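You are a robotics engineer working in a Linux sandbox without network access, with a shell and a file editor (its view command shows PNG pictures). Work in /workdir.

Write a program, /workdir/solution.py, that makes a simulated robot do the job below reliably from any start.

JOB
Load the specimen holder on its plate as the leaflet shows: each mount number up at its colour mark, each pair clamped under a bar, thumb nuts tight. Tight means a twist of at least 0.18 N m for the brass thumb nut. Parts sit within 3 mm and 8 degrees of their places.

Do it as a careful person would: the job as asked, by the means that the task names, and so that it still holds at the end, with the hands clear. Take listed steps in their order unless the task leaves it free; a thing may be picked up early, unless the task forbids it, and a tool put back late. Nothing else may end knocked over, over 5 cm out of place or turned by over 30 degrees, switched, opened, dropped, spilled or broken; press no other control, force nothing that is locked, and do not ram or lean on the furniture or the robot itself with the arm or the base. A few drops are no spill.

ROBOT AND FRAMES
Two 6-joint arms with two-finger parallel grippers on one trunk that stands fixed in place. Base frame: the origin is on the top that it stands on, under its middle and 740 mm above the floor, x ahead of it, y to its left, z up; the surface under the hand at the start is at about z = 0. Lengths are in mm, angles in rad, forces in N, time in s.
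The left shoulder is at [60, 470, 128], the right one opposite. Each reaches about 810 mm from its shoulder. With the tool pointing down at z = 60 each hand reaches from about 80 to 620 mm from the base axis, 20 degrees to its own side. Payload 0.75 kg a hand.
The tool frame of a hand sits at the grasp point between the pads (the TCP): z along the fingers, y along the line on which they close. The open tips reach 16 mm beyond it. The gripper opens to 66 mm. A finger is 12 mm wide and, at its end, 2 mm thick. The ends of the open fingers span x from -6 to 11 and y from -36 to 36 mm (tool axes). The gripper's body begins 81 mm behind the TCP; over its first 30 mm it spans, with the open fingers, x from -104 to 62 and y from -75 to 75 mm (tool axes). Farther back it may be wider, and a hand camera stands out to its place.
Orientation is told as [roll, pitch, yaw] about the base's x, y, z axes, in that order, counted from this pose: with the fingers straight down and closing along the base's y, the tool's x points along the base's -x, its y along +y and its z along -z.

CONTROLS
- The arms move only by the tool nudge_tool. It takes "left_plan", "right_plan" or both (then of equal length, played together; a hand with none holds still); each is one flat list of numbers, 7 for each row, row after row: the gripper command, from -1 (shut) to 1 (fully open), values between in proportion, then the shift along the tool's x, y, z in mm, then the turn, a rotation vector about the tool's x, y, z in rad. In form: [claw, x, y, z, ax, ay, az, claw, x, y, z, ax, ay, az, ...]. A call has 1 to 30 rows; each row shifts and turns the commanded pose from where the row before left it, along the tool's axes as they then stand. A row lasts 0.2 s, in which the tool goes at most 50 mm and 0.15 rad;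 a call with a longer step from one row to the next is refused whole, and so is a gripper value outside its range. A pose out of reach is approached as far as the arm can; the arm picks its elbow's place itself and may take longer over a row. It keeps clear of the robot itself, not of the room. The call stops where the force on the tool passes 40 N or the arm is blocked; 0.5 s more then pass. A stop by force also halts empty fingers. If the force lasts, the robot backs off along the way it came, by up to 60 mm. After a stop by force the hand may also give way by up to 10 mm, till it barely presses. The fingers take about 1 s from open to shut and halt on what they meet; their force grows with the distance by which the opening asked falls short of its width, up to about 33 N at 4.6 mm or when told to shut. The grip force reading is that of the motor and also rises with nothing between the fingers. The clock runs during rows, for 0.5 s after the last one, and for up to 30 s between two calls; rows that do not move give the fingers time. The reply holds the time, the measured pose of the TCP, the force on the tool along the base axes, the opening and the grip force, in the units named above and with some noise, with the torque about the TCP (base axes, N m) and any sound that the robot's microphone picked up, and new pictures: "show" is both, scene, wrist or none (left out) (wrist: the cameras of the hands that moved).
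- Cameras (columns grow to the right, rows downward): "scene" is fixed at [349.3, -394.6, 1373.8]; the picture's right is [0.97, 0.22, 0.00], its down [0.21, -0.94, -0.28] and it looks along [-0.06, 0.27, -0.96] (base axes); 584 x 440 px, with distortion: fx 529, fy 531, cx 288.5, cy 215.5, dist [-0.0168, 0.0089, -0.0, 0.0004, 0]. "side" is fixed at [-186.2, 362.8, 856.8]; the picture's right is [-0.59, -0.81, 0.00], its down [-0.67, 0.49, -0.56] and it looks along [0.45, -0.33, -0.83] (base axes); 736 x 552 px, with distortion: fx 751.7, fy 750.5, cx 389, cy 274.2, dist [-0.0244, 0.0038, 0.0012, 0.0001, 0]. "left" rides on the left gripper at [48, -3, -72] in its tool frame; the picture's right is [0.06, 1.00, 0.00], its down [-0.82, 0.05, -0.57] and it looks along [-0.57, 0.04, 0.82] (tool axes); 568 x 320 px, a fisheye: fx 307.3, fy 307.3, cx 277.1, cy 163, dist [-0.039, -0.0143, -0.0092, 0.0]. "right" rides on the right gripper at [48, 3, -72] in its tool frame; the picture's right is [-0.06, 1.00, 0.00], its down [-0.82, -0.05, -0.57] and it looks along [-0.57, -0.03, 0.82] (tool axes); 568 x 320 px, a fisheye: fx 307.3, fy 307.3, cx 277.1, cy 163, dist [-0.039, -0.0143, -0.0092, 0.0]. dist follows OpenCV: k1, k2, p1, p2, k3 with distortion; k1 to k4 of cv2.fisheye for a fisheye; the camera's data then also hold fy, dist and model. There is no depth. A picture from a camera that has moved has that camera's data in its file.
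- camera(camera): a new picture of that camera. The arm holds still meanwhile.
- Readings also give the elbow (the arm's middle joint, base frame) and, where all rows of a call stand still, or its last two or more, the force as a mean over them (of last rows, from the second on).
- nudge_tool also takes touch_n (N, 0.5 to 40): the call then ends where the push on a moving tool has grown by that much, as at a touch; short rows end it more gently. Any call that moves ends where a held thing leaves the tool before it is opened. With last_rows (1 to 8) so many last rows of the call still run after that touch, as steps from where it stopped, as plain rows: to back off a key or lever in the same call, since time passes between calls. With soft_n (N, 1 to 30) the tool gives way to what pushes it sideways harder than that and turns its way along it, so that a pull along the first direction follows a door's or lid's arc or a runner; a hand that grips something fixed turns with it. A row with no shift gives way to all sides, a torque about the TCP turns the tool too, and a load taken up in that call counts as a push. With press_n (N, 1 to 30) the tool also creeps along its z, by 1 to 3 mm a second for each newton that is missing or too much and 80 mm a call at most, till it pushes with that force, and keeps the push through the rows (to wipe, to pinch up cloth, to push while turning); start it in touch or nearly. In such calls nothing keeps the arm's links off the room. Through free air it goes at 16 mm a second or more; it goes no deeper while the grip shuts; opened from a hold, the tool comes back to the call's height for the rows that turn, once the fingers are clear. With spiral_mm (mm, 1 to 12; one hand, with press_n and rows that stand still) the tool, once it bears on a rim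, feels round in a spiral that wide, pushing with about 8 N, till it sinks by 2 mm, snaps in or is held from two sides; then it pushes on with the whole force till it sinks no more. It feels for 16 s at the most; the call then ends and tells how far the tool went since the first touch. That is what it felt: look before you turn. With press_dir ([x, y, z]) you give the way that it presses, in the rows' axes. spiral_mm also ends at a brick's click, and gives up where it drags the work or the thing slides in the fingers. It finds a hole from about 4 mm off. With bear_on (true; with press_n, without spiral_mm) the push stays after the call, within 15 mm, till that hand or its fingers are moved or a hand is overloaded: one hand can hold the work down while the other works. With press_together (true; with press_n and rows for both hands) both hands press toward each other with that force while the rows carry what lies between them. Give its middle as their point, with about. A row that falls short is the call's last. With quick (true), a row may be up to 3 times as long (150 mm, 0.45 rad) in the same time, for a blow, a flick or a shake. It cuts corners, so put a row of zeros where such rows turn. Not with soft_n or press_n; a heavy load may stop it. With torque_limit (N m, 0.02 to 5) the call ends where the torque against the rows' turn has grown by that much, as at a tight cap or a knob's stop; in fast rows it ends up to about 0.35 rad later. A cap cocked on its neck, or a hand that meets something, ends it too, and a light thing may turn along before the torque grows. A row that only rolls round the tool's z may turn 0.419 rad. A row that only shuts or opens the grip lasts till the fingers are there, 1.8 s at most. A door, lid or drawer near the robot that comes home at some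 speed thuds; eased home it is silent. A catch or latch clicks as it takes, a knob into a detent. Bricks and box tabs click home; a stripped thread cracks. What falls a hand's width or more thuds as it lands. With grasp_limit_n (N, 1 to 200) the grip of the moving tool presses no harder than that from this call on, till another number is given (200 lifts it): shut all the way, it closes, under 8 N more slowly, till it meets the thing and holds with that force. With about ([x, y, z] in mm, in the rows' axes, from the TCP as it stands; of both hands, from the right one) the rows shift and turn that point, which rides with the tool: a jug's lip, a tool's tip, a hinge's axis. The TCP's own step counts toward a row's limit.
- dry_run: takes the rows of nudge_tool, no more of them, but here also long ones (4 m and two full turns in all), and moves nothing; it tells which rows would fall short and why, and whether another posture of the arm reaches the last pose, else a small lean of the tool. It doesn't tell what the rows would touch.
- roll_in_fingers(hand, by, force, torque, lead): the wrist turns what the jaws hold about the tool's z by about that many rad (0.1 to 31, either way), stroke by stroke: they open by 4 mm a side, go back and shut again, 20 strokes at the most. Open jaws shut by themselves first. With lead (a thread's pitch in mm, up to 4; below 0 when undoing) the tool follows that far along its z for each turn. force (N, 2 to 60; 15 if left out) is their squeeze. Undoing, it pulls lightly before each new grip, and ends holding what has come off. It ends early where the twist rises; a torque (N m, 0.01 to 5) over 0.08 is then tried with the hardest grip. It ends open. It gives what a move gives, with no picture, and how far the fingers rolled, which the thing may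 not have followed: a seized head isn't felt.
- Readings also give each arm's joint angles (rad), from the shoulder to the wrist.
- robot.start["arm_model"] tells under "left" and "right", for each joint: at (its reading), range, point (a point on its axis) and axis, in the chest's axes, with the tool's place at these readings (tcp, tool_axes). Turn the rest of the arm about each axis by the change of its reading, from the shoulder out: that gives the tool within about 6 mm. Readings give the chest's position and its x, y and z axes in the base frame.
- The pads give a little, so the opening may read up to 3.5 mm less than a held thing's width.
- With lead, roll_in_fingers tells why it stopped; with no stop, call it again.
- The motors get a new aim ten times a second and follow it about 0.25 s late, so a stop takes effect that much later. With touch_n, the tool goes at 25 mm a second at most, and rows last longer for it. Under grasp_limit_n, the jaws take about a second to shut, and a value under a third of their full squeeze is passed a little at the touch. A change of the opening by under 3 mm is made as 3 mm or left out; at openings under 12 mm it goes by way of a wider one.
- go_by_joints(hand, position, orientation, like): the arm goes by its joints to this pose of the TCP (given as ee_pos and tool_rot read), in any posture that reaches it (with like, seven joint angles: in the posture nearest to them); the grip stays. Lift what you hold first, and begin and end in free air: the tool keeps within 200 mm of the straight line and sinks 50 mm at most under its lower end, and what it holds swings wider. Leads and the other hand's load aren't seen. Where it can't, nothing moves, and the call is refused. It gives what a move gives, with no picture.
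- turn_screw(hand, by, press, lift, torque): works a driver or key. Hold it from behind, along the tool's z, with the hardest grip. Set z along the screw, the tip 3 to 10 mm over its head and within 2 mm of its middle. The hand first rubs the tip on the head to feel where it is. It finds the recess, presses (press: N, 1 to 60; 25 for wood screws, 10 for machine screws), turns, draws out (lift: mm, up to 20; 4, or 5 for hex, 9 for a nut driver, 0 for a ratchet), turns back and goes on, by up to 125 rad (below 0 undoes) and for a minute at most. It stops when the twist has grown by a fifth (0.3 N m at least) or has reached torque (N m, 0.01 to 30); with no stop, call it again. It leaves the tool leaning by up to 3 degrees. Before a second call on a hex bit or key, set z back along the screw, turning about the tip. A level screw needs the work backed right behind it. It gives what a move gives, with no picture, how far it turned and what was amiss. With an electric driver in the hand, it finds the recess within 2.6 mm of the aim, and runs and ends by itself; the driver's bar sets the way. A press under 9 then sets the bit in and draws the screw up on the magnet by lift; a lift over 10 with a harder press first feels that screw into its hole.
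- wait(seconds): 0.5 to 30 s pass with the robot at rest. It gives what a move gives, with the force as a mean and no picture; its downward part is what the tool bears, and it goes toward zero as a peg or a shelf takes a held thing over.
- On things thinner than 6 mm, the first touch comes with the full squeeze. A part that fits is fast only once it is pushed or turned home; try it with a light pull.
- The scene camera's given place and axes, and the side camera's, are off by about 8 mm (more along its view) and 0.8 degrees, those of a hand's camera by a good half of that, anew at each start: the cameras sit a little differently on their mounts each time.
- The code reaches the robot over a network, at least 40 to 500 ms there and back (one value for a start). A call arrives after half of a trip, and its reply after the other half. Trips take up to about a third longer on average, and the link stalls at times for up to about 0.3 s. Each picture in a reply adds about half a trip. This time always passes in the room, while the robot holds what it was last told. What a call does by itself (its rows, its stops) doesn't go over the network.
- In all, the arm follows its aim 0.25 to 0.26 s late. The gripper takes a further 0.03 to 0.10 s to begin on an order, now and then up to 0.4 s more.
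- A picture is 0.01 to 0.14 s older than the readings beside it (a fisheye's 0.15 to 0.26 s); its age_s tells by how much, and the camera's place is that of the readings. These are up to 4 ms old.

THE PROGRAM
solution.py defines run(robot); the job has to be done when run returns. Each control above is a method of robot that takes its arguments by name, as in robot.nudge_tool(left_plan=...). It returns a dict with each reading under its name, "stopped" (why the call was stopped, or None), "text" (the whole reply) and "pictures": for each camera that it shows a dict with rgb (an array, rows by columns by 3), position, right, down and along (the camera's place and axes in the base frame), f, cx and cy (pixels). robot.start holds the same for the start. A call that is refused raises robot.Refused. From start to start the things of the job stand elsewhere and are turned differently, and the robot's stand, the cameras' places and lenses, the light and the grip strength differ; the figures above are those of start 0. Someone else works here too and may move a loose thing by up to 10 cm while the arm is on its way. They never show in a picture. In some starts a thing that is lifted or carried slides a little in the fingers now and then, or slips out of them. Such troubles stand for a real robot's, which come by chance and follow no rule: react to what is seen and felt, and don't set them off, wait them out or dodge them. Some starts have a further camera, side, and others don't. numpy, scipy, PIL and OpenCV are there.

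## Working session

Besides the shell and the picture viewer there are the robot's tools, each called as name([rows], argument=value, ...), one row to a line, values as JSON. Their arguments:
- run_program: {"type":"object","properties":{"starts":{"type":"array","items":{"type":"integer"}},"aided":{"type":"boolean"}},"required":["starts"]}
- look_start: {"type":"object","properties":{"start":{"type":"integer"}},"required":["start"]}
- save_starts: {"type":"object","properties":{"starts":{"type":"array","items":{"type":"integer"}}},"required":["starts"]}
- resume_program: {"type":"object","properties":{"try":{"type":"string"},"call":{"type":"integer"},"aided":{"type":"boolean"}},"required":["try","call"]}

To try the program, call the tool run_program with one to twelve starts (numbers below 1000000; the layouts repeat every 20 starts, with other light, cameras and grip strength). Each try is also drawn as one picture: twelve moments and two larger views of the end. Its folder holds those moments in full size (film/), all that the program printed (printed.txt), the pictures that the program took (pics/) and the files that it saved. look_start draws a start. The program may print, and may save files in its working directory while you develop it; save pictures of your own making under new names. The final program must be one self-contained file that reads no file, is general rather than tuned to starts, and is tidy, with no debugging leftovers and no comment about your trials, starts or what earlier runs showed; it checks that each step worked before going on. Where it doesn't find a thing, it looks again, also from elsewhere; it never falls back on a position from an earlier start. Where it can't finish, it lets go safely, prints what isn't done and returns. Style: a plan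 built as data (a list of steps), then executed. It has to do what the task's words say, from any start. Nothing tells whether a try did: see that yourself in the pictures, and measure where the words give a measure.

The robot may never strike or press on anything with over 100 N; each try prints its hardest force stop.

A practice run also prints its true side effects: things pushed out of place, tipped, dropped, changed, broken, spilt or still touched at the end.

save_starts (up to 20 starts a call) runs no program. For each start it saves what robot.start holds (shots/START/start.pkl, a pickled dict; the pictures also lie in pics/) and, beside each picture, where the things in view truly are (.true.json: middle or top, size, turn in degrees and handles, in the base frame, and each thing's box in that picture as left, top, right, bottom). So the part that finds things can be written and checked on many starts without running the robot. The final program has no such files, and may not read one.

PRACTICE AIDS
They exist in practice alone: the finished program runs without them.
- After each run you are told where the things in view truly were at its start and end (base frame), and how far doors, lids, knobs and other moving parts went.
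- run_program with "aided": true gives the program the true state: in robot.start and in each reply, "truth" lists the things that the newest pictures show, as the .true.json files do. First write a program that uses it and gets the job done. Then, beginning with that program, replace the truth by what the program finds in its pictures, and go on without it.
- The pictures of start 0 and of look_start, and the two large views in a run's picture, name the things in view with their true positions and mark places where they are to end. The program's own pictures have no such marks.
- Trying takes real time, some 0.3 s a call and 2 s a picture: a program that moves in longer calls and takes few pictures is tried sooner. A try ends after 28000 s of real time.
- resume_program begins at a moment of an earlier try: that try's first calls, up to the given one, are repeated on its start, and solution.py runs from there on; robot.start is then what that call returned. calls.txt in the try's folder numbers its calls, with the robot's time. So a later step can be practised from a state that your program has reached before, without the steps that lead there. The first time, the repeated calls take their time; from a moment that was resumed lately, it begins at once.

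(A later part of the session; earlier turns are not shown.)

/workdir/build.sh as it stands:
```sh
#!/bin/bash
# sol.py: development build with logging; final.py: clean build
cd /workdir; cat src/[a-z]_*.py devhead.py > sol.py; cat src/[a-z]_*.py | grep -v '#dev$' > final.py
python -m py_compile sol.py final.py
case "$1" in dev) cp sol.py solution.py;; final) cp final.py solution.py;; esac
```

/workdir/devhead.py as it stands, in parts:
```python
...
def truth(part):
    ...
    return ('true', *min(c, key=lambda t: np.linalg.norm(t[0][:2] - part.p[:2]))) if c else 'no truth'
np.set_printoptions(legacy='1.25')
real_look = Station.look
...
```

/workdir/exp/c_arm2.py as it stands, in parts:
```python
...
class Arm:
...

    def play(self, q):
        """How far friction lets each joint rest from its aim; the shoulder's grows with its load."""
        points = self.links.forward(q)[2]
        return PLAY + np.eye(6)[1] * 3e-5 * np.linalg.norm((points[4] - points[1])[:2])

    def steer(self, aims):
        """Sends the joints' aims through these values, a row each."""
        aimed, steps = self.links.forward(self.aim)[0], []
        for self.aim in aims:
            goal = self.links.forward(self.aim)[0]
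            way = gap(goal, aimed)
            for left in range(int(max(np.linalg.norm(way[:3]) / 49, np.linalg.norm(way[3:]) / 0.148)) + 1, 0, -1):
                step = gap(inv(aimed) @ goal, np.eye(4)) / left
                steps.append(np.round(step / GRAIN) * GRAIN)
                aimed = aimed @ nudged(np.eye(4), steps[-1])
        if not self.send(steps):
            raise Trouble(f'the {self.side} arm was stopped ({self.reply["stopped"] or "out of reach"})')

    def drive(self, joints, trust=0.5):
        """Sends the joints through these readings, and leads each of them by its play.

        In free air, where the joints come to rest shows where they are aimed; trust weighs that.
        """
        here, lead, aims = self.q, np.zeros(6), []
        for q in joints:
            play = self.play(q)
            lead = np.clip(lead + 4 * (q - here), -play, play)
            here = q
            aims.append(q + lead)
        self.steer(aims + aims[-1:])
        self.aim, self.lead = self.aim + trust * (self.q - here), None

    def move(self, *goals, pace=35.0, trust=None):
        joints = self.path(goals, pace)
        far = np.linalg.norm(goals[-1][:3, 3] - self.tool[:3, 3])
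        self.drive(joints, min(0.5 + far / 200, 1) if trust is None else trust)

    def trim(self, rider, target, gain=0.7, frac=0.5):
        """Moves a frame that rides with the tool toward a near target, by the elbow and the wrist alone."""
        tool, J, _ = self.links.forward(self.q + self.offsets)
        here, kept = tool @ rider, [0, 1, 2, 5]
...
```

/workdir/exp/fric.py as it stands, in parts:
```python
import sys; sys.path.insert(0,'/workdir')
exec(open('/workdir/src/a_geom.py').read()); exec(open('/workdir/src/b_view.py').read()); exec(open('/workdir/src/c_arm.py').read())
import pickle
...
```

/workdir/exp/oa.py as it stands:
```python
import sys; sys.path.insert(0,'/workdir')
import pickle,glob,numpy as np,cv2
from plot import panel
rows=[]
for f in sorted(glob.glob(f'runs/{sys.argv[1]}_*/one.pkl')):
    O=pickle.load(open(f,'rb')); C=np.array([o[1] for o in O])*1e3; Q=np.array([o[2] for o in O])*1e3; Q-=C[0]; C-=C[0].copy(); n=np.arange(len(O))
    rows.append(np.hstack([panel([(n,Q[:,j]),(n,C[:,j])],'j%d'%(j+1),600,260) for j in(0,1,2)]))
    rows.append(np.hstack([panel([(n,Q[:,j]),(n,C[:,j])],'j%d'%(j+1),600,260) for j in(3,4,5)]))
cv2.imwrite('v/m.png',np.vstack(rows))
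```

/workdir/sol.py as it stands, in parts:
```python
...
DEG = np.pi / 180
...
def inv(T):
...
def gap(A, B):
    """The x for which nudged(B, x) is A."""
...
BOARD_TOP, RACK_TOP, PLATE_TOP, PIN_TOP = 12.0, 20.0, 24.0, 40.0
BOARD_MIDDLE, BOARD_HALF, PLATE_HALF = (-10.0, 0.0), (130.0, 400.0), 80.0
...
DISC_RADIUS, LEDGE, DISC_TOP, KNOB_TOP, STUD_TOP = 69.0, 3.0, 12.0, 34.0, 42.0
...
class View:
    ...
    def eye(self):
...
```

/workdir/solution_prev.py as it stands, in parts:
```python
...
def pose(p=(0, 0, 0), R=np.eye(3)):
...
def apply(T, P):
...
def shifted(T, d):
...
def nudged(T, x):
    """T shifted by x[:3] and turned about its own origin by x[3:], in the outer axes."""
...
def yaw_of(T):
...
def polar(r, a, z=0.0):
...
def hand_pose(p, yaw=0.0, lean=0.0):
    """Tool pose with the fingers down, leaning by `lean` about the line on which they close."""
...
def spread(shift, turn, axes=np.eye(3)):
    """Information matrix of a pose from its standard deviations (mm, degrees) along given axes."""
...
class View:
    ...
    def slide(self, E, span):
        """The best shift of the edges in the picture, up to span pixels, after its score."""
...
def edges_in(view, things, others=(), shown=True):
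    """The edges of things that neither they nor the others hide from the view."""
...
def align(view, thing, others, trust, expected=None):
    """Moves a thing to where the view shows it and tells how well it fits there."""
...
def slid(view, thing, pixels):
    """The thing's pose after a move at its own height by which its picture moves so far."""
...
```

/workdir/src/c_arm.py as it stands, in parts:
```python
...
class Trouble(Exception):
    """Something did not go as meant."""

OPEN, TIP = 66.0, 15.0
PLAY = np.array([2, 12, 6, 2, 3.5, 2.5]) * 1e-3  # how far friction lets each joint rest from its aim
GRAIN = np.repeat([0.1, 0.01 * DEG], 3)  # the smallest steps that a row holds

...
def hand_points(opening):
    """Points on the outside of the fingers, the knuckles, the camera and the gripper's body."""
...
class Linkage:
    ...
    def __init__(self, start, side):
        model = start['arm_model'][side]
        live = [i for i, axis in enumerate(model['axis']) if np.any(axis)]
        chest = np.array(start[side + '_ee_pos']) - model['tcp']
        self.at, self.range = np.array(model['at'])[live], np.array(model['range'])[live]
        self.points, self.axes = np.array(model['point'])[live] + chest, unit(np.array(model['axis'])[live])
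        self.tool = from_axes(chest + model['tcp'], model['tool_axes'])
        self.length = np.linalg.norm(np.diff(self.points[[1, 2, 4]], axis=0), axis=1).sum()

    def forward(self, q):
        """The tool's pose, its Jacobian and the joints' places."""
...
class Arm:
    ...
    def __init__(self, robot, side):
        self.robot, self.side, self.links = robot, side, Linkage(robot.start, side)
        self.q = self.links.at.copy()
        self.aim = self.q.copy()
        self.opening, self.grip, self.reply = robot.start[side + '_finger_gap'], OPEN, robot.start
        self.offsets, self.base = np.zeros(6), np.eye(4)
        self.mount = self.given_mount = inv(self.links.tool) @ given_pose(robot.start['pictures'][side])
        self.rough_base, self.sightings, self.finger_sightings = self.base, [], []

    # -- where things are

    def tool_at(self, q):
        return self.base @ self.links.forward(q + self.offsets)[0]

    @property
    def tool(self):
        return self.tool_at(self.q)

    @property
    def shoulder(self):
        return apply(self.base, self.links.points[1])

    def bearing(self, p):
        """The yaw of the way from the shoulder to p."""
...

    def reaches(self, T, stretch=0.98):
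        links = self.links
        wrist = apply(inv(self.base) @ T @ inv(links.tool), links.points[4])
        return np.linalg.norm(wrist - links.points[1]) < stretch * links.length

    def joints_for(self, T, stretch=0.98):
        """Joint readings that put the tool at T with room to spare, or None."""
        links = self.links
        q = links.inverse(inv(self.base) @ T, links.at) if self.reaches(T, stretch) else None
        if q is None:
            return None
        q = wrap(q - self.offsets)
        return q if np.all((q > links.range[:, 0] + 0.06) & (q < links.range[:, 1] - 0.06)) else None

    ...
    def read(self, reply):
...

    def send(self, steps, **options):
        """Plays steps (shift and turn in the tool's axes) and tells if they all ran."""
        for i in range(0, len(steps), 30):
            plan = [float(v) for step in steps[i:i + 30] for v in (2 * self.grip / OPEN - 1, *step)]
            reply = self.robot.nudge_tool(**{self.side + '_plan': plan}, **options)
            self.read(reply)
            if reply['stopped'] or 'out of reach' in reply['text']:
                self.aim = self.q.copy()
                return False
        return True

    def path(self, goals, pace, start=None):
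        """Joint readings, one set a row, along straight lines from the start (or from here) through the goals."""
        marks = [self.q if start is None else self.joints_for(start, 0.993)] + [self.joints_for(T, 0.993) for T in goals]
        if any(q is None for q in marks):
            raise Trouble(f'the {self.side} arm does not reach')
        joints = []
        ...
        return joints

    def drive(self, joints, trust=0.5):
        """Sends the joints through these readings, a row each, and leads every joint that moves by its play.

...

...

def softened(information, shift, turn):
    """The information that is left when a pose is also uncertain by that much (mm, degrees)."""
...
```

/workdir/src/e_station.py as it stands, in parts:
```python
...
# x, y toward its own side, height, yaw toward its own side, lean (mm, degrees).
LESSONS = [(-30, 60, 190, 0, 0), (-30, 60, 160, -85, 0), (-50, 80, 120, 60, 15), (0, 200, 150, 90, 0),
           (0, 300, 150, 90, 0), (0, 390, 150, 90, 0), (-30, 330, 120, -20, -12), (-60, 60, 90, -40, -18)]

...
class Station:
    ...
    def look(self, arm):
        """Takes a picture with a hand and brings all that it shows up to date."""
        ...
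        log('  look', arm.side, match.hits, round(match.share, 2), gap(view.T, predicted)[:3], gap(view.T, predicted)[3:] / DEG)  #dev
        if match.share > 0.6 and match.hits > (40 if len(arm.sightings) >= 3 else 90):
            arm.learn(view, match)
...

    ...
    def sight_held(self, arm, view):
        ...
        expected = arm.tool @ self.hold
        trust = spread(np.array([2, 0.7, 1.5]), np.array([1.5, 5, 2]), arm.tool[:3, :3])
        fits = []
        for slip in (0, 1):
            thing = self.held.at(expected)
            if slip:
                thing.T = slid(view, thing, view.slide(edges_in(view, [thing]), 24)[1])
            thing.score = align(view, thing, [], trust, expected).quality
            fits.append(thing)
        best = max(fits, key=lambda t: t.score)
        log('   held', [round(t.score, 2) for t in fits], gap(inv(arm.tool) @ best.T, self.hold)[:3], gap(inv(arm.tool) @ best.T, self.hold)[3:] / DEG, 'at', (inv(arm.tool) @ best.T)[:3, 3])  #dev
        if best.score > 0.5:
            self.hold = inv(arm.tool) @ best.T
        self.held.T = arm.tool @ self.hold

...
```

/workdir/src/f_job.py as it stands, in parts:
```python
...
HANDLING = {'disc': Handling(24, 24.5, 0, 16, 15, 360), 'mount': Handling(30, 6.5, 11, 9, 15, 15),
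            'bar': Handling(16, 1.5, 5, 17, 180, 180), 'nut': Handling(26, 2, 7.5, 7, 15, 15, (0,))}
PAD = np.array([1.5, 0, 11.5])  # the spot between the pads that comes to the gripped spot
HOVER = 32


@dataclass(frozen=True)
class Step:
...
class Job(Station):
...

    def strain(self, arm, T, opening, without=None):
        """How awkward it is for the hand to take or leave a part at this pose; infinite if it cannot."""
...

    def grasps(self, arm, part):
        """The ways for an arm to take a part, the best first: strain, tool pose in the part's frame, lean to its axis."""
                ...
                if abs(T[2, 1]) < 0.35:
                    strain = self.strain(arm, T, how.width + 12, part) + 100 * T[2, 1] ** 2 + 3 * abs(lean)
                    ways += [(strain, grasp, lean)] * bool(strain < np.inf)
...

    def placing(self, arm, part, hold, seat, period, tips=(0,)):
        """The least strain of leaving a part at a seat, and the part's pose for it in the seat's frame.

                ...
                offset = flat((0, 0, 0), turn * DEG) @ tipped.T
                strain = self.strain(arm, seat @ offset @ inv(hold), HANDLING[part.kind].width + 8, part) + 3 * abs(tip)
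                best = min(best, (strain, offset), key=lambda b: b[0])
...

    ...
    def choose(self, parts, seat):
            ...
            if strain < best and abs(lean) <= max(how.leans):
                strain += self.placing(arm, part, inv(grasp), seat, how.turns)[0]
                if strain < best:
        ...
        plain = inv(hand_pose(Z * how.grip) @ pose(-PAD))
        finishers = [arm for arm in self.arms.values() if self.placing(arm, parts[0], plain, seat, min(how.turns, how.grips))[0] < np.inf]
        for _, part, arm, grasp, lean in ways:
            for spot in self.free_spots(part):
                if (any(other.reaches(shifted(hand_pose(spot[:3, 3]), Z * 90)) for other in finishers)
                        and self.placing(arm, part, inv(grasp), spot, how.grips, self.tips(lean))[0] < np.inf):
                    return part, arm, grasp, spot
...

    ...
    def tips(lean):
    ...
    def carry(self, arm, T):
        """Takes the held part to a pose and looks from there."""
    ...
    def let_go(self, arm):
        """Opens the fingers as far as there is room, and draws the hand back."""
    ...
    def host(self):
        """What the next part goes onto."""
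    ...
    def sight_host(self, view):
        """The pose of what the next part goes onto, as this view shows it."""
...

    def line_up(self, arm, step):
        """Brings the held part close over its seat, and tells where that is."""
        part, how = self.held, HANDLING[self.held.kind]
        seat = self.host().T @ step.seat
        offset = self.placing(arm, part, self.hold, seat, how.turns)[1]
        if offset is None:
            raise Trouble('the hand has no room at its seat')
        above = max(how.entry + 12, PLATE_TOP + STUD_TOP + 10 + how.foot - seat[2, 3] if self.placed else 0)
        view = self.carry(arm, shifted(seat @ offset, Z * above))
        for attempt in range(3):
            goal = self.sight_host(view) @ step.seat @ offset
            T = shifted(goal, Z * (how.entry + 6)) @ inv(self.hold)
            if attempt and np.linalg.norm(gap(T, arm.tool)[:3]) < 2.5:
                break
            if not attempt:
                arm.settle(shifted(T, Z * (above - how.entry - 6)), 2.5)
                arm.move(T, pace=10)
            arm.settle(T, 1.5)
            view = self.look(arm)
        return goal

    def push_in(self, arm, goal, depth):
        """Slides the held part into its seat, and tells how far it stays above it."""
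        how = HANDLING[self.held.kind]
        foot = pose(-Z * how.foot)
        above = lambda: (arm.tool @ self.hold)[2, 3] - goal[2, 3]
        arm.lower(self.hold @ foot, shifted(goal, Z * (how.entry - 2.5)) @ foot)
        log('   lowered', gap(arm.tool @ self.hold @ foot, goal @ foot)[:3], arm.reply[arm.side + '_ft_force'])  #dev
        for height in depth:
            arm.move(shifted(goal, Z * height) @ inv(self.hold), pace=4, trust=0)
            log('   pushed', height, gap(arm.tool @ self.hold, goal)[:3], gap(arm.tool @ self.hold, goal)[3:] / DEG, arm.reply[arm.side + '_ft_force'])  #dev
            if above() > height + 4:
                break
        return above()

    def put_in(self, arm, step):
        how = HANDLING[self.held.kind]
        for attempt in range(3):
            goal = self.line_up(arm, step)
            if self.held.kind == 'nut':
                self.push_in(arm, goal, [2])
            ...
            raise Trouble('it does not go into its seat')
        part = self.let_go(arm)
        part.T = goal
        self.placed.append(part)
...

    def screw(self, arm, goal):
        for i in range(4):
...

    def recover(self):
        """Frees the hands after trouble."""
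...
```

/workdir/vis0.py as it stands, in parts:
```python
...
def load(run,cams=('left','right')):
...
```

run_program(starts=[0])

```text
start 0: the program ran to its end; ended at 274 s after 191 calls; force stops 0; side effects: none; picture: runs/014_start0/film.png
truly, at the start (base frame, mm): six-place holder disc middle [320.0, 160.0, 41.0], turned -90.0 degrees; red bolt section mount middle [254.0, -186.0, 23.0], turned -54.0 degrees; red bolt section mount middle [424.0, -277.0, 23.0], turned 18.0 degrees; mount clamp bar middle [265.0, 300.0, 25.0], turned -90.0 degrees; green bolt section mount middle [357.0, -225.0, 23.0], turned -34.0 degrees; green bolt section mount middle [248.0, -335.0, 23.0], turned -45.0 degrees; mount clamp bar middle [320.0, 300.0, 25.0], turned -90.0 degrees; black bolt section mount middle [380.0, -165.0, 23.0], turned 109.0 degrees; black bolt section mount middle [270.0, -235.0, 23.0], turned -90.0 degrees; mount clamp bar middle [375.0, 300.0, 25.0], turned -90.0 degrees; brass thumb nut middle [231.0, -418.0, 20.0], turned -14.0 degrees; brass thumb nut middle [320.0, -365.0, 20.0], turned -90.0 degrees; brass thumb nut middle [419.0, -410.0, 20.0], turned -91.0 degrees; loading plate middle [320.0, -35.0, 26.0], turned -90.0 degrees; specimen holder work board middle [310.0, -35.0, 10.0], turned -90.0 degrees; specimen holder leaflet middle [545.0, -35.0, 133.0], turned -90.0 degrees
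truly, at the end (base frame, mm): six-place holder disc middle [320.0, 160.0, 41.0], turned -90.0 degrees; red bolt section mount middle [254.0, -186.0, 23.0], turned -54.0 degrees; red bolt section mount middle [424.0, -277.0, 23.0], turned 18.0 degrees; mount clamp bar middle [265.0, 300.0, 25.0], turned -90.0 degrees; green bolt section mount middle [357.0, -225.0, 23.0], turned -34.0 degrees; green bolt section mount middle [248.0, -335.0, 23.0], turned -45.0 degrees; mount clamp bar middle [320.0, 300.0, 25.0], turned -90.0 degrees; black bolt section mount middle [380.0, -165.0, 23.0], turned 109.0 degrees; black bolt section mount middle [270.0, -235.0, 23.0], turned -90.0 degrees; mount clamp bar middle [375.0, 300.0, 25.0], turned -90.0 degrees; brass thumb nut middle [231.0, -418.0, 20.0], turned -14.0 degrees; brass thumb nut middle [320.0, -365.0, 20.0], turned -90.0 degrees; brass thumb nut middle [419.0, -410.0, 20.0], turned -91.0 degrees; loading plate middle [320.0, -35.0, 26.0], turned -90.0 degrees; specimen holder work board middle [310.0, -35.0, 10.0], turned -90.0 degrees; specimen holder leaflet middle [545.0, -35.0, 133.0], turned -90.0 degrees
```

```bash
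cd /workdir && python exp/oa.py 014
```

```text
(no output)
```

View /workdir/v/m.png

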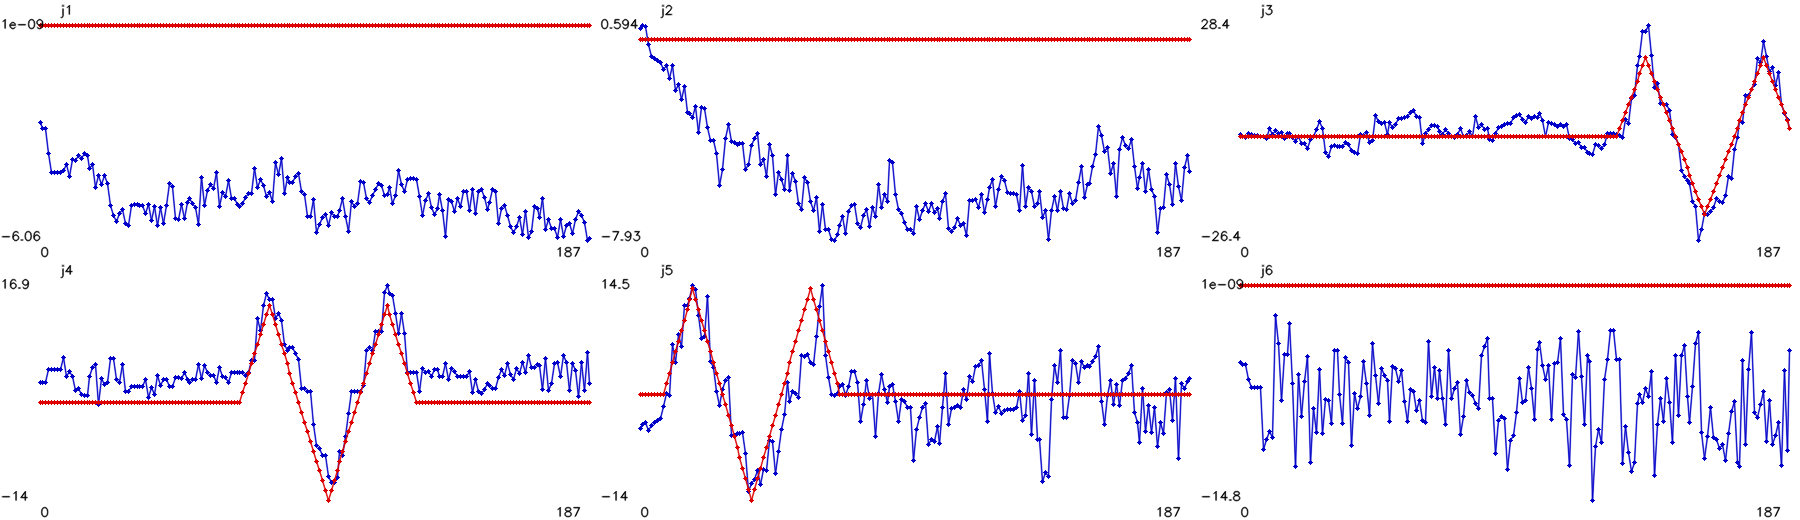

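```bash
cd /workdir && git init -q 2>/dev/null; git add -A src devhead.py build.sh >/dev/null 2>&1; git -c user.name=x -c user.email=x@x commit -qm base; python - <<'E'
s=open('src/c_arm.py').read()
a=s.index("    def drive(self"); b=s.index("def softened")
new='''    def play(self, q):
        """How far friction lets each joint rest from its aim; the shoulder's grows with the reach."""
        points = self.links.forward(q)[2]
        return np.array([2.4, 0.03 * np.linalg.norm((points[4] - points[1])[:2]), 6.5, 2.5, 3, 3]) * 1e-3

    def steer(self, aims):
        """Sends the joints' aims through these values, a row each."""
        aimed, steps = self.links.forward(self.aim)[0], []
        for aim in aims:
            goal = self.links.forward(aim)[0]
            way = gap(goal, aimed)
            for left in range(int(max(np.linalg.norm(way[:3]) / 49, np.linalg.norm(way[3:]) / 0.148)) + 1, 0, -1):
                step = gap(inv(aimed) @ goal, np.eye(4)) / left
                steps.append(np.round(step / GRAIN) * GRAIN)
                aimed = aimed @ nudged(np.eye(4), steps[-1])
        self.aim = aims[-1]
        self.send(steps)

    def drive(self, joints, trust):
        """Sends the joints through these readings, and leads each of them by its play.

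        In free air, where the joints come to rest shows where they are aimed; trust weighs that.
        """
        here, lead, aims = self.q, np.zeros(6), []
        for q in joints:
            play = self.play(q)
            here, lead = q, np.clip(lead + 5 * (q - here), -play, play)
            aims.append(here + lead)
        self.steer(aims + aims[-1:])
        self.aim = self.aim + trust * (self.q - here)

    def move(self, *goals, pace=35.0, trust=None):
        far = np.linalg.norm(goals[-1][:3, 3] - self.tool[:3, 3])
        self.drive(self.path(goals, pace), min(0.5 + far / 200, 1) if trust is None else trust)

    def settle(self, goal, within):
        """Corrects the tool's pose a few times, till it is that near the goal."""
        for _ in range(4):
            miss = gap(goal, self.tool)
            if np.linalg.norm(miss[:3] * (1, 1, 0.6)) < within and np.linalg.norm(miss[3:]) < 1.2 * DEG:
                break
            self.move(goal)

    def wiggle(self, radius):
        """Lets the wrist take the tool round in a spiral of that radius, and back to its middle."""
        turns = [polar(radius / 210 * min(1, k / 6), k * np.pi / 4)[:2] for k in range(1, 16)]
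        self.steer([self.aim + np.r_[0, 0, 0, turn, 0] for turn in turns] + [self.aim] * 2)

    @property
    def wrist(self):
        """How far the hand is rolled about its own z."""
        return self.links.roll_sense * self.q[5]

    def roll(self, to, pace=0.41):
        """Rolls the hand about its own z, after a row in which the fingers take up their grip."""
        turn = to - self.links.roll_sense * self.aim[5]
        n = int(abs(turn) / pace) + 1
        self.aim = self.aim + np.r_[np.zeros(5), self.links.roll_sense * turn]
        self.send([np.zeros(6)] + [np.r_[np.zeros(5), turn / n]] * n + [np.zeros(6)])

    def set_grip(self, opening):
        self.grip = opening
        self.send([np.zeros(6)] * 2)


'''
s=s[:a]+new+s[b:]
s=s.replace("PLAY = np.array([2, 12, 6, 2, 3.5, 2.5]) * 1e-3  # how far friction lets each joint rest from its aim\n","")
s=s.replace('''        self.length = np''','''        self.roll_sense = np.sign(self.axes[5] @ self.tool[:3, 2])
        self.length = np''')
a=s.index("    def send(self"); b=s.index("    def path(")
s=s[:a]+'''    def send(self, steps):
        """Plays steps: shifts and turns in the tool's axes."""
        for i in range(0, len(steps), 30):
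            plan = [float(v) for step in steps[i:i + 30] for v in (2 * self.grip / OPEN - 1, *step)]
            reply = self.robot.nudge_tool(**{self.side + '_plan': plan}, grasp_limit_n=self.squeeze)
            self.read(reply)
            if reply['stopped'] or 'out of reach' in reply['text']:
                self.aim = self.q.copy()
                raise Trouble(f'the {self.side} arm was stopped ({reply["stopped"] or "out of reach"})')

'''+s[b:]
s=s.replace("self.opening, self.grip, self.reply = robot.start[side + '_finger_gap'], OPEN, robot.start","self.opening, self.reply = robot.start[side + '_finger_gap'], robot.start\n        self.grip, self.squeeze = OPEN, FIRM")
s=s.replace("OPEN, TIP = 66.0, 15.0\n","OPEN, TIP = 66.0, 15.0\nFIRM = 200  # no limit on the squeeze\n")
s=s.replace('''    def reaches(self, T, stretch=0.98):
        links = self.links
        wrist = apply(inv(self.base) @ T @ inv(links.tool), links.points[4])
        return np.linalg.norm(wrist - links.points[1]) < stretch * links.length
''','''    def stretch(self, T):
        """The share of the arm's length that a tool pose takes."""
        links = self.links
        wrist = apply(inv(self.base) @ T @ inv(links.tool), links.points[4])
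        return np.linalg.norm(wrist - links.points[1]) / links.length
''').replace("if self.reaches(T, stretch) else","if self.stretch(T) < stretch else")
a=s.index("    @property\n    def shoulder"); b=s.index("    def stretch")
s=s[:a]+s[b:]
open('src/c_arm.py','w').write(s)

s=open('src/e_station.py').read()
s=s.replace('''LESSONS = [(-30, 60, 190, 0, 0), (-30, 60, 160, -85, 0), (-50, 80, 120, 60, 15), (0, 200, 150, 90, 0),
           (0, 300, 150, 90, 0), (0, 390, 150, 90, 0), (-30, 330, 120, -20, -12), (-60, 60, 90, -40, -18)]''',
'''LESSONS = [(-30, 60, 190, 0, 0), (-30, 60, 160, -85, 0), (-60, 60, 110, -40, -18), (-40, 55, 130, 60, 15),
           (0, 200, 150, 90, 0), (0, 300, 150, 90, 0), (0, 390, 150, 90, 0), (-30, 330, 120, -20, -12)]''')
s=s.replace("match.hits > (40 if len(arm.sightings) >= 3 else 90)","match.hits > (40 if len(arm.sightings) >= 3 else 70)")
a=s.index("        trust = spread(np.array([2, 0.7, 1.5])"); b=s.index("        log('   held'")
s=s[:a]+'''        fits = []
        for slip in (0, 1):
            trust = spread(np.array([0.8, 0.5, 0.4 + 3 * slip]), np.array([1, 1.5 + 5 * slip, 1.5]), arm.tool[:3, :3])
            thing = self.held.at(expected)
            if slip:
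                thing.T = slid(view, thing, view.slide(edges_in(view, [thing]), 24)[1])
            thing.score = align(view, thing, [], trust, expected).quality - 0.06 * slip
            fits.append(thing)
        best = max(fits, key=lambda t: t.score)
        log('   loose', gap(inv(arm.tool) @ fits[1].T, self.hold)[:3], gap(inv(arm.tool) @ fits[1].T, self.hold)[3:] / DEG, true_gap(self.held.at(expected), arm.tool))  #dev
'''+s[b:]
open('src/e_station.py','w').write(s)

s=open('src/f_job.py').read()
a=s.index("    def strain("); b=s.index("    def grasps(")
s=s[:a]+'''    def strain(self, arm, T, opening, without, spare=0, wrist=0.0):
        """How awkward it is for the hand to take or leave a part at this pose; infinite if it cannot.

        With spare, room is kept for the part to sit in the fingers a little other than planned.
        """
        stretch = max(arm.stretch(T), arm.stretch(shifted(T, Z * 45)))
        if T[2, 2] > -0.6 or stretch > 0.99 - 0.015 * spare:
            return np.inf
        P = apply(T, hand_points(opening))
        room = self.room(P, without)
        q = arm.joints_for(T, 0.99) if room.min() > 1.2 * spare - 0.2 else None
        if q is None:
            return np.inf
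        overhang = np.sum((np.abs(P[:, 1]) > BOARD_HALF[1] + 10) & (P[:, 2] < 65))
        return (np.sum(np.maximum(0, 7 - room) ** 2) + 2 * (arm.links.roll_sense * q[5] - wrist) ** 2
                + 30 * (1 + T[2, 2]) + 0.1 * overhang + 800 * max(0, stretch - 0.94))

'''+s[b:]
s=s.replace("self.strain(arm, T, how.width + 12, part) + 100","self.strain(arm, T, how.width + 12, part, 1) + 100")
s=s.replace("def placing(self, arm, part, hold, seat, period, tips=(0,)):","def placing(self, arm, part, hold, seat, period, tips=(0,), **terms):")
s=s.replace("HANDLING[part.kind].width + 8, part) + 3","HANDLING[part.kind].width + 8, part, **terms) + 3")
s=s.replace("self.placing(arm, part, inv(grasp), seat, how.turns)[0]","self.placing(arm, part, inv(grasp), seat, how.turns, spare=1)[0]")
s=s.replace("seat, min(how.turns, how.grips))[0]","seat, min(how.turns, how.grips), spare=1)[0]")
s=s.replace("spot, how.grips, self.tips(lean))[0] <","spot, how.grips, self.tips(lean), spare=1)[0] <")
s=s.replace("other.reaches(shifted(hand_pose(spot[:3, 3]), Z * 90))","other.stretch(shifted(hand_pose(spot[:3, 3]), Z * 60)) < 0.965")
s=s.replace("PAD = np.array([1.5, 0, 11.5])","PAD = np.array([0.5, 0, 11.5])")
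s=s.replace("HOVER = 32\n","HOVER = 32\nSWING = 2.8  # how far the wrist rolls either way to turn a nut\nPITCH = 1.1\n")
a=s.index("    def line_up("); b=s.index("        part = self.let_go(arm)\n        part.T = goal")
s=s[:a]+'''    def line_up(self, arm, step):
        """Brings the held part close over its seat, and tells where that is."""
        part, how = self.held, HANDLING[self.held.kind]
        seat = self.host().T @ step.seat
        offset = self.placing(arm, part, self.hold, seat, how.turns, wrist=-SWING * (part.kind == 'nut'))[1]
        if offset is None:
            raise Trouble('the hand has no room at its seat')
        above = max(how.entry + 12, PLATE_TOP + STUD_TOP + 10 + how.foot - seat[2, 3] if self.placed else 0)
        view = self.carry(arm, shifted(seat @ offset, Z * above))
        for attempt in range(3):
            goal = self.sight_host(view) @ step.seat @ offset
            if np.linalg.norm(self.miss(arm, goal)[:2]) < 3 and self.miss(arm, goal)[2] < how.entry + 15:
                break
            arm.settle(shifted(goal, Z * self.miss(arm, goal)[2]) @ inv(self.hold), 2.5)
            arm.move(shifted(goal, Z * (how.entry + 11)) @ inv(self.hold), pace=10)
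            view = self.look(arm)
        return goal

    def miss(self, arm, goal):
        return gap(arm.tool @ self.hold, goal)

    def lower(self, arm, goal, height, trust=0.0):
        """Takes the held part to that height over the goal, and tells by how much it stays higher."""
        arm.move(shifted(goal, Z * height) @ inv(self.hold), pace=5, trust=trust)
        log('   lower', height, self.miss(arm, goal)[:3], self.miss(arm, goal)[3:] / DEG, arm.reply[arm.side + '_ft_force'])  #dev
        return self.miss(arm, goal)[2] - height

    def approach(self, arm, goal):
        """Lowers the held part to just over the mouth of its seat, in steps that each correct the one before."""
        entry = HANDLING[self.held.kind].entry
        for height in (8, 5.5, 3.5, 2.5, 2):
            self.lower(arm, goal, entry + height, 0.5)
            if height < 4 and np.linalg.norm(self.miss(arm, goal)[:2]) < 0.8:
                break

    def slide_in(self, arm, goal):
        """Slides the held part into its seat, with a wiggle where it catches, and tells if it got home."""
        entry = HANDLING[self.held.kind].entry
        for height in (entry - 5, -4):
            lag = self.lower(arm, goal, height)
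            for radius in (2, 3.5, 5):
                if lag < (3 if height > 0 else 5.5):
                    break
                arm.wiggle(radius)
                lag = self.miss(arm, goal)[2] - height
                log('   wiggled', radius, self.miss(arm, goal)[:3], arm.reply[arm.side + '_ft_force'])  #dev
            if lag > (3.5 if height > 0 else 6.5):
                return False
        return True

    def start_thread(self, arm, goal):
        """Sets the held nut on its stud and turns it, and tells if the thread drew it down."""
        self.lower(arm, goal, HANDLING['nut'].entry - 3)
        before = self.miss(arm, goal)[2]
        for to in np.linspace(arm.wrist, SWING, 5)[1:]:  #dev
            arm.roll(to)  #dev
            log('   first', round(to, 1), self.miss(arm, goal)[:3], arm.reply[arm.side + '_ft_force'], arm.reply[arm.side + '_torque'], truth(self.held))  #dev
        arm.roll(SWING)
        miss = self.miss(arm, goal)
        if before - miss[2] > 0.5 and np.linalg.norm(miss[:2]) < 2.5:
            return True
        arm.roll(-SWING)
        return False

    def screw_down(self, arm, goal):
        """Turns the nut on, stroke by stroke, till it is tight."""
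        how, height = HANDLING['nut'], self.miss(arm, goal)[2]
        for stroke in range(10):
            arm.grip = how.width + 9
            arm.roll(-SWING)
            at = lambda z: pose(goal[:3, 3] + Z * (z + how.grip), hand_pose((0, 0, 0), yaw_of(arm.tool @ DOWN4)) [:3, :3]) @ pose(-Z * PAD[2])
            arm.move(at(max(height, 0)))
            log('   regrip', gap(arm.tool, at(max(height, 0)))[:3])  #dev
            arm.grip, arm.squeeze = 0, 15
            before = arm.tool[2, 3]
            arm.roll(SWING)
            height -= PITCH * SWING / np.pi
            twist = arm.reply[arm.side + '_torque'][2]
            log('   stroke', round(height, 1), round(arm.tool[2, 3] - before, 2), gap(arm.tool, at(max(height, 0)))[:3], arm.reply[arm.side + '_ft_force'], twist, round(SWING - arm.wrist, 3), arm.opening, arm.reply[arm.side + '_grasp_force'], truth(self.held), arm.reply['text'].count('sound'))  #dev
            if abs(twist) > 0.25:
                break
        arm.squeeze = FIRM

    def put_in(self, arm, step):
        how = HANDLING[self.held.kind]
        for attempt in range(4):
            goal = self.line_up(arm, step)
            self.approach(arm, goal)
            if self.start_thread(arm, goal) if self.held.kind == 'nut' else self.slide_in(arm, goal):
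                break
            arm.move(shifted(arm.tool, Z * (how.entry + 14 - self.miss(arm, goal)[2])), pace=8)
        else:
            raise Trouble('it does not go into its seat')
        if self.held.kind == 'nut':
            self.screw_down(arm, goal)
'''+s[b:]
s=s.replace("hand_pose((0, 0, 0), yaw_of(arm.tool @ DOWN4)) [:3, :3]","hand_pose((0, 0, 0), yaw_of(arm.tool) + np.pi)[:3, :3]")
a=s.index("    def screw(self"); b=s.index("    def recover(")
s=s[:a]+s[b:]
open('src/f_job.py','w').write(s)
s=open('devhead.py').read()
s=s.replace("np.set_printoptions(legacy","""def true_gap(part, tool):
    t = truth(part)
    return ('true-hold', (t[1] - part.p) @ tool[:3, :3], t[3]) if isinstance(t, tuple) else ''
np.set_printoptions(legacy""")
open('devhead.py','w').write(s)
E
./build.sh dev; grep -n "reaches(" src/*.py; python - <<'E'
import pickle
log=pickle.load(open('/workdir/runs/009_start1/log.pkl','rb'))
print([t for t in log[0][2]['truth']][:3])
E
```

```text
[{'name': 'six-place holder disc', 'centre': [320.0, 260.0, 41.0], 'size': [138.0, 138.0, 42.0], 'yaw': -90.0, 'tilt': 0, 'foot_top_z': [20.0, 62.0]}, {'name': 'red bolt section mount', 'centre': [301.0, -57.0, 23.0], 'size': [30.0, 30.0, 22.0], 'yaw': -46.0, 'tilt': 0, 'foot_top_z': [12.0, 34.0]}, {'name': 'red bolt section mount', 'centre': [363.0, -214.0, 23.0], 'size': [30.0, 30.0, 22.0], 'yaw': 38.0, 'tilt': 0, 'foot_top_z': [12.0, 34.0]}]bash: git: command not found
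```

run_program(starts=[0,1], aided=true)

```text
start 0: the program ran to its end; ended at 545 s after 273 calls; force stops 0; side effects: none; picture: runs/015_start0/film.png
truly, at the start (base frame, mm): six-place holder disc middle [320.0, 160.0, 41.0], turned -90.0 degrees; red bolt section mount middle [254.0, -186.0, 23.0], turned -54.0 degrees; red bolt section mount middle [424.0, -277.0, 23.0], turned 18.0 degrees; mount clamp bar middle [265.0, 300.0, 25.0], turned -90.0 degrees; green bolt section mount middle [357.0, -225.0, 23.0], turned -34.0 degrees; green bolt section mount middle [248.0, -335.0, 23.0], turned -45.0 degrees; mount clamp bar middle [320.0, 300.0, 25.0], turned -90.0 degrees; black bolt section mount middle [380.0, -165.0, 23.0], turned 109.0 degrees; black bolt section mount middle [270.0, -235.0, 23.0], turned -90.0 degrees; mount clamp bar middle [375.0, 300.0, 25.0], turned -90.0 degrees; brass thumb nut middle [231.0, -418.0, 20.0], turned -14.0 degrees; brass thumb nut middle [320.0, -365.0, 20.0], turned -90.0 degrees; brass thumb nut middle [419.0, -410.0, 20.0], turned -91.0 degrees; loading plate middle [320.0, -35.0, 26.0], turned -90.0 degrees; specimen holder work board middle [310.0, -35.0, 10.0], turned -90.0 degrees; specimen holder leaflet middle [545.0, -35.0, 133.0], turned -90.0 degrees
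truly, at the end (base frame, mm): six-place holder disc middle [320.0, -34.0, 45.0], turned -90.0 degrees; red bolt section mount middle [281.0, -57.0, 38.0], turned -54.0 degrees; red bolt section mount middle [282.0, -12.0, 38.0], turned 49.0 degrees; mount clamp bar middle [209.0, 43.0, 17.0], turned -90.0 degrees; green bolt section mount middle [359.0, -57.0, 38.0], turned 0.0 degrees; green bolt section mount middle [320.0, -79.0, 38.0], turned -88.0 degrees; mount clamp bar middle [299.0, 206.0, 26.0], turned -82.0 degrees; black bolt section mount middle [320.0, 10.0, 38.0], turned 56.0 degrees; black bolt section mount middle [360.0, -12.0, 38.0], turned -16.0 degrees; mount clamp bar middle [281.0, -35.0, 54.0], turned -90.0 degrees; brass thumb nut middle [231.0, -418.0, 20.0], turned -14.0 degrees; brass thumb nut middle [320.0, -365.0, 20.0], turned -90.0 degrees; brass thumb nut middle [419.0, -410.0, 20.0], turned -91.0 degrees; loading plate middle [320.0, -35.0, 26.0], turned -90.0 degrees; specimen holder work board middle [310.0, -35.0, 10.0], turned -90.0 degrees; specimen holder leaflet middle [545.0, -35.0, 133.0], turned -90.0 degrees
  [45] nudge_tool stopped: stopped in row 10 (left hand): the held thing left the tool; the commanded pose is now the measured one []
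disc onto the pins: the left arm was stopped (stopped in row 10 (left hand): the held thing left the tool; the commanded pose is now the measured one)
  [210] nudge_tool stopped: stopped in row 12 (left hand): the held thing left the tool; the commanded pose is now the measured one []
bar over the red pair: the left arm was stopped (stopped in row 12 (left hand): the held thing left the tool; the commanded pose is now the measured one)
bar over the green pair: no hand can move it
bar over the green pair: no hand can move it
bar over the green pair: no hand can move it

start 1: the program ran to its end; ended at 851 s after 404 calls; force stops 1, the hardest at 46 N; side effects: none; picture: runs/015_start1/film.png
truly, at the start (base frame, mm): six-place holder disc middle [320.0, 260.0, 41.0], turned -90.0 degrees; red bolt section mount middle [301.0, -57.0, 23.0], turned -46.0 degrees; red bolt section mount middle [363.0, -214.0, 23.0], turned 38.0 degrees; mount clamp bar middle [265.0, 400.0, 25.0], turned -90.0 degrees; green bolt section mount middle [360.0, -135.0, 23.0], turned -90.0 degrees; green bolt section mount middle [251.0, -192.0, 23.0], turned 7.0 degrees; mount clamp bar middle [320.0, 400.0, 25.0], turned -90.0 degrees; black bolt section mount middle [366.0, -86.0, 23.0], turned -108.0 degrees; black bolt section mount middle [270.0, -135.0, 23.0], turned -90.0 degrees; mount clamp bar middle [375.0, 400.0, 25.0], turned -90.0 degrees; brass thumb nut middle [260.0, -265.0, 20.0], turned -90.0 degrees; brass thumb nut middle [337.0, -284.0, 20.0], turned -55.0 degrees; brass thumb nut middle [426.0, -271.0, 20.0], turned 126.0 degrees; orange cloth middle [279.0, -432.0, 22.0], its own corners [[346.0, -405.0, 17.0], [326.0, -517.0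, 22.0], [333.0, -461.0, 52.0], [242.0, -346.0, 1.0]], 22% lying open
truly, at the end (base frame, mm): six-place holder disc middle [322.0, 51.0, 45.0], turned -90.0 degrees; red bolt section mount middle [282.0, 73.0, 38.0], turned -47.0 degrees; red bolt section mount middle [282.0, 28.0, 38.0], turned 52.0 degrees; mount clamp bar middle [283.0, 51.0, 54.0], turned -89.0 degrees; green bolt section mount middle [322.0, 6.0, 38.0], turned -139.0 degrees; green bolt section mount middle [361.0, 28.0, 38.0], turned 11.0 degrees; mount clamp bar middle [342.0, 17.0, 54.0], turned 30.0 degrees; black bolt section mount middle [361.0, 74.0, 38.0], turned -107.0 degrees; black bolt section mount middle [322.0, 96.0, 38.0], turned 151.0 degrees; mount clamp bar middle [341.0, 85.0, 54.0], turned -30.0 degrees; brass thumb nut middle [283.0, 51.0, 66.0], turned 100.0 degrees; brass thumb nut middle [207.0, 61.0, 20.0], turned 5.0 degrees; brass thumb nut middle [331.0, 69.0, 49.0], turned 159.0 degrees; loading plate middle [321.0, 51.0, 26.0], turned -90.0 degrees; specimen holder work board middle [312.0, 51.0, 10.0], turned -90.0 degrees; specimen holder leaflet middle [545.0, 65.0, 133.0], turned -90.0 degrees
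  [272] nudge_tool stopped: stopped in row 16 (left hand): the held thing left the tool; the commanded pose is now the measured one []
nut tight on the red pair: the left arm was stopped (stopped in row 16 (left hand): the held thing left the tool; the commanded pose is now the measured one)
  [323] nudge_tool stopped: stopped in row 16 (left hand): the force on the tool passed its limit at 46 N (the readings are from after the stop); the commanded pose is now the measured one []
nut tight on the red pair: the left arm was stopped (stopped in row 16 (left hand): the force on the tool passed its limit at 46 N (the readings are from after the stop); the commanded pose is now the measured one)
nut tight on the red pair: it does not go into its seat
```

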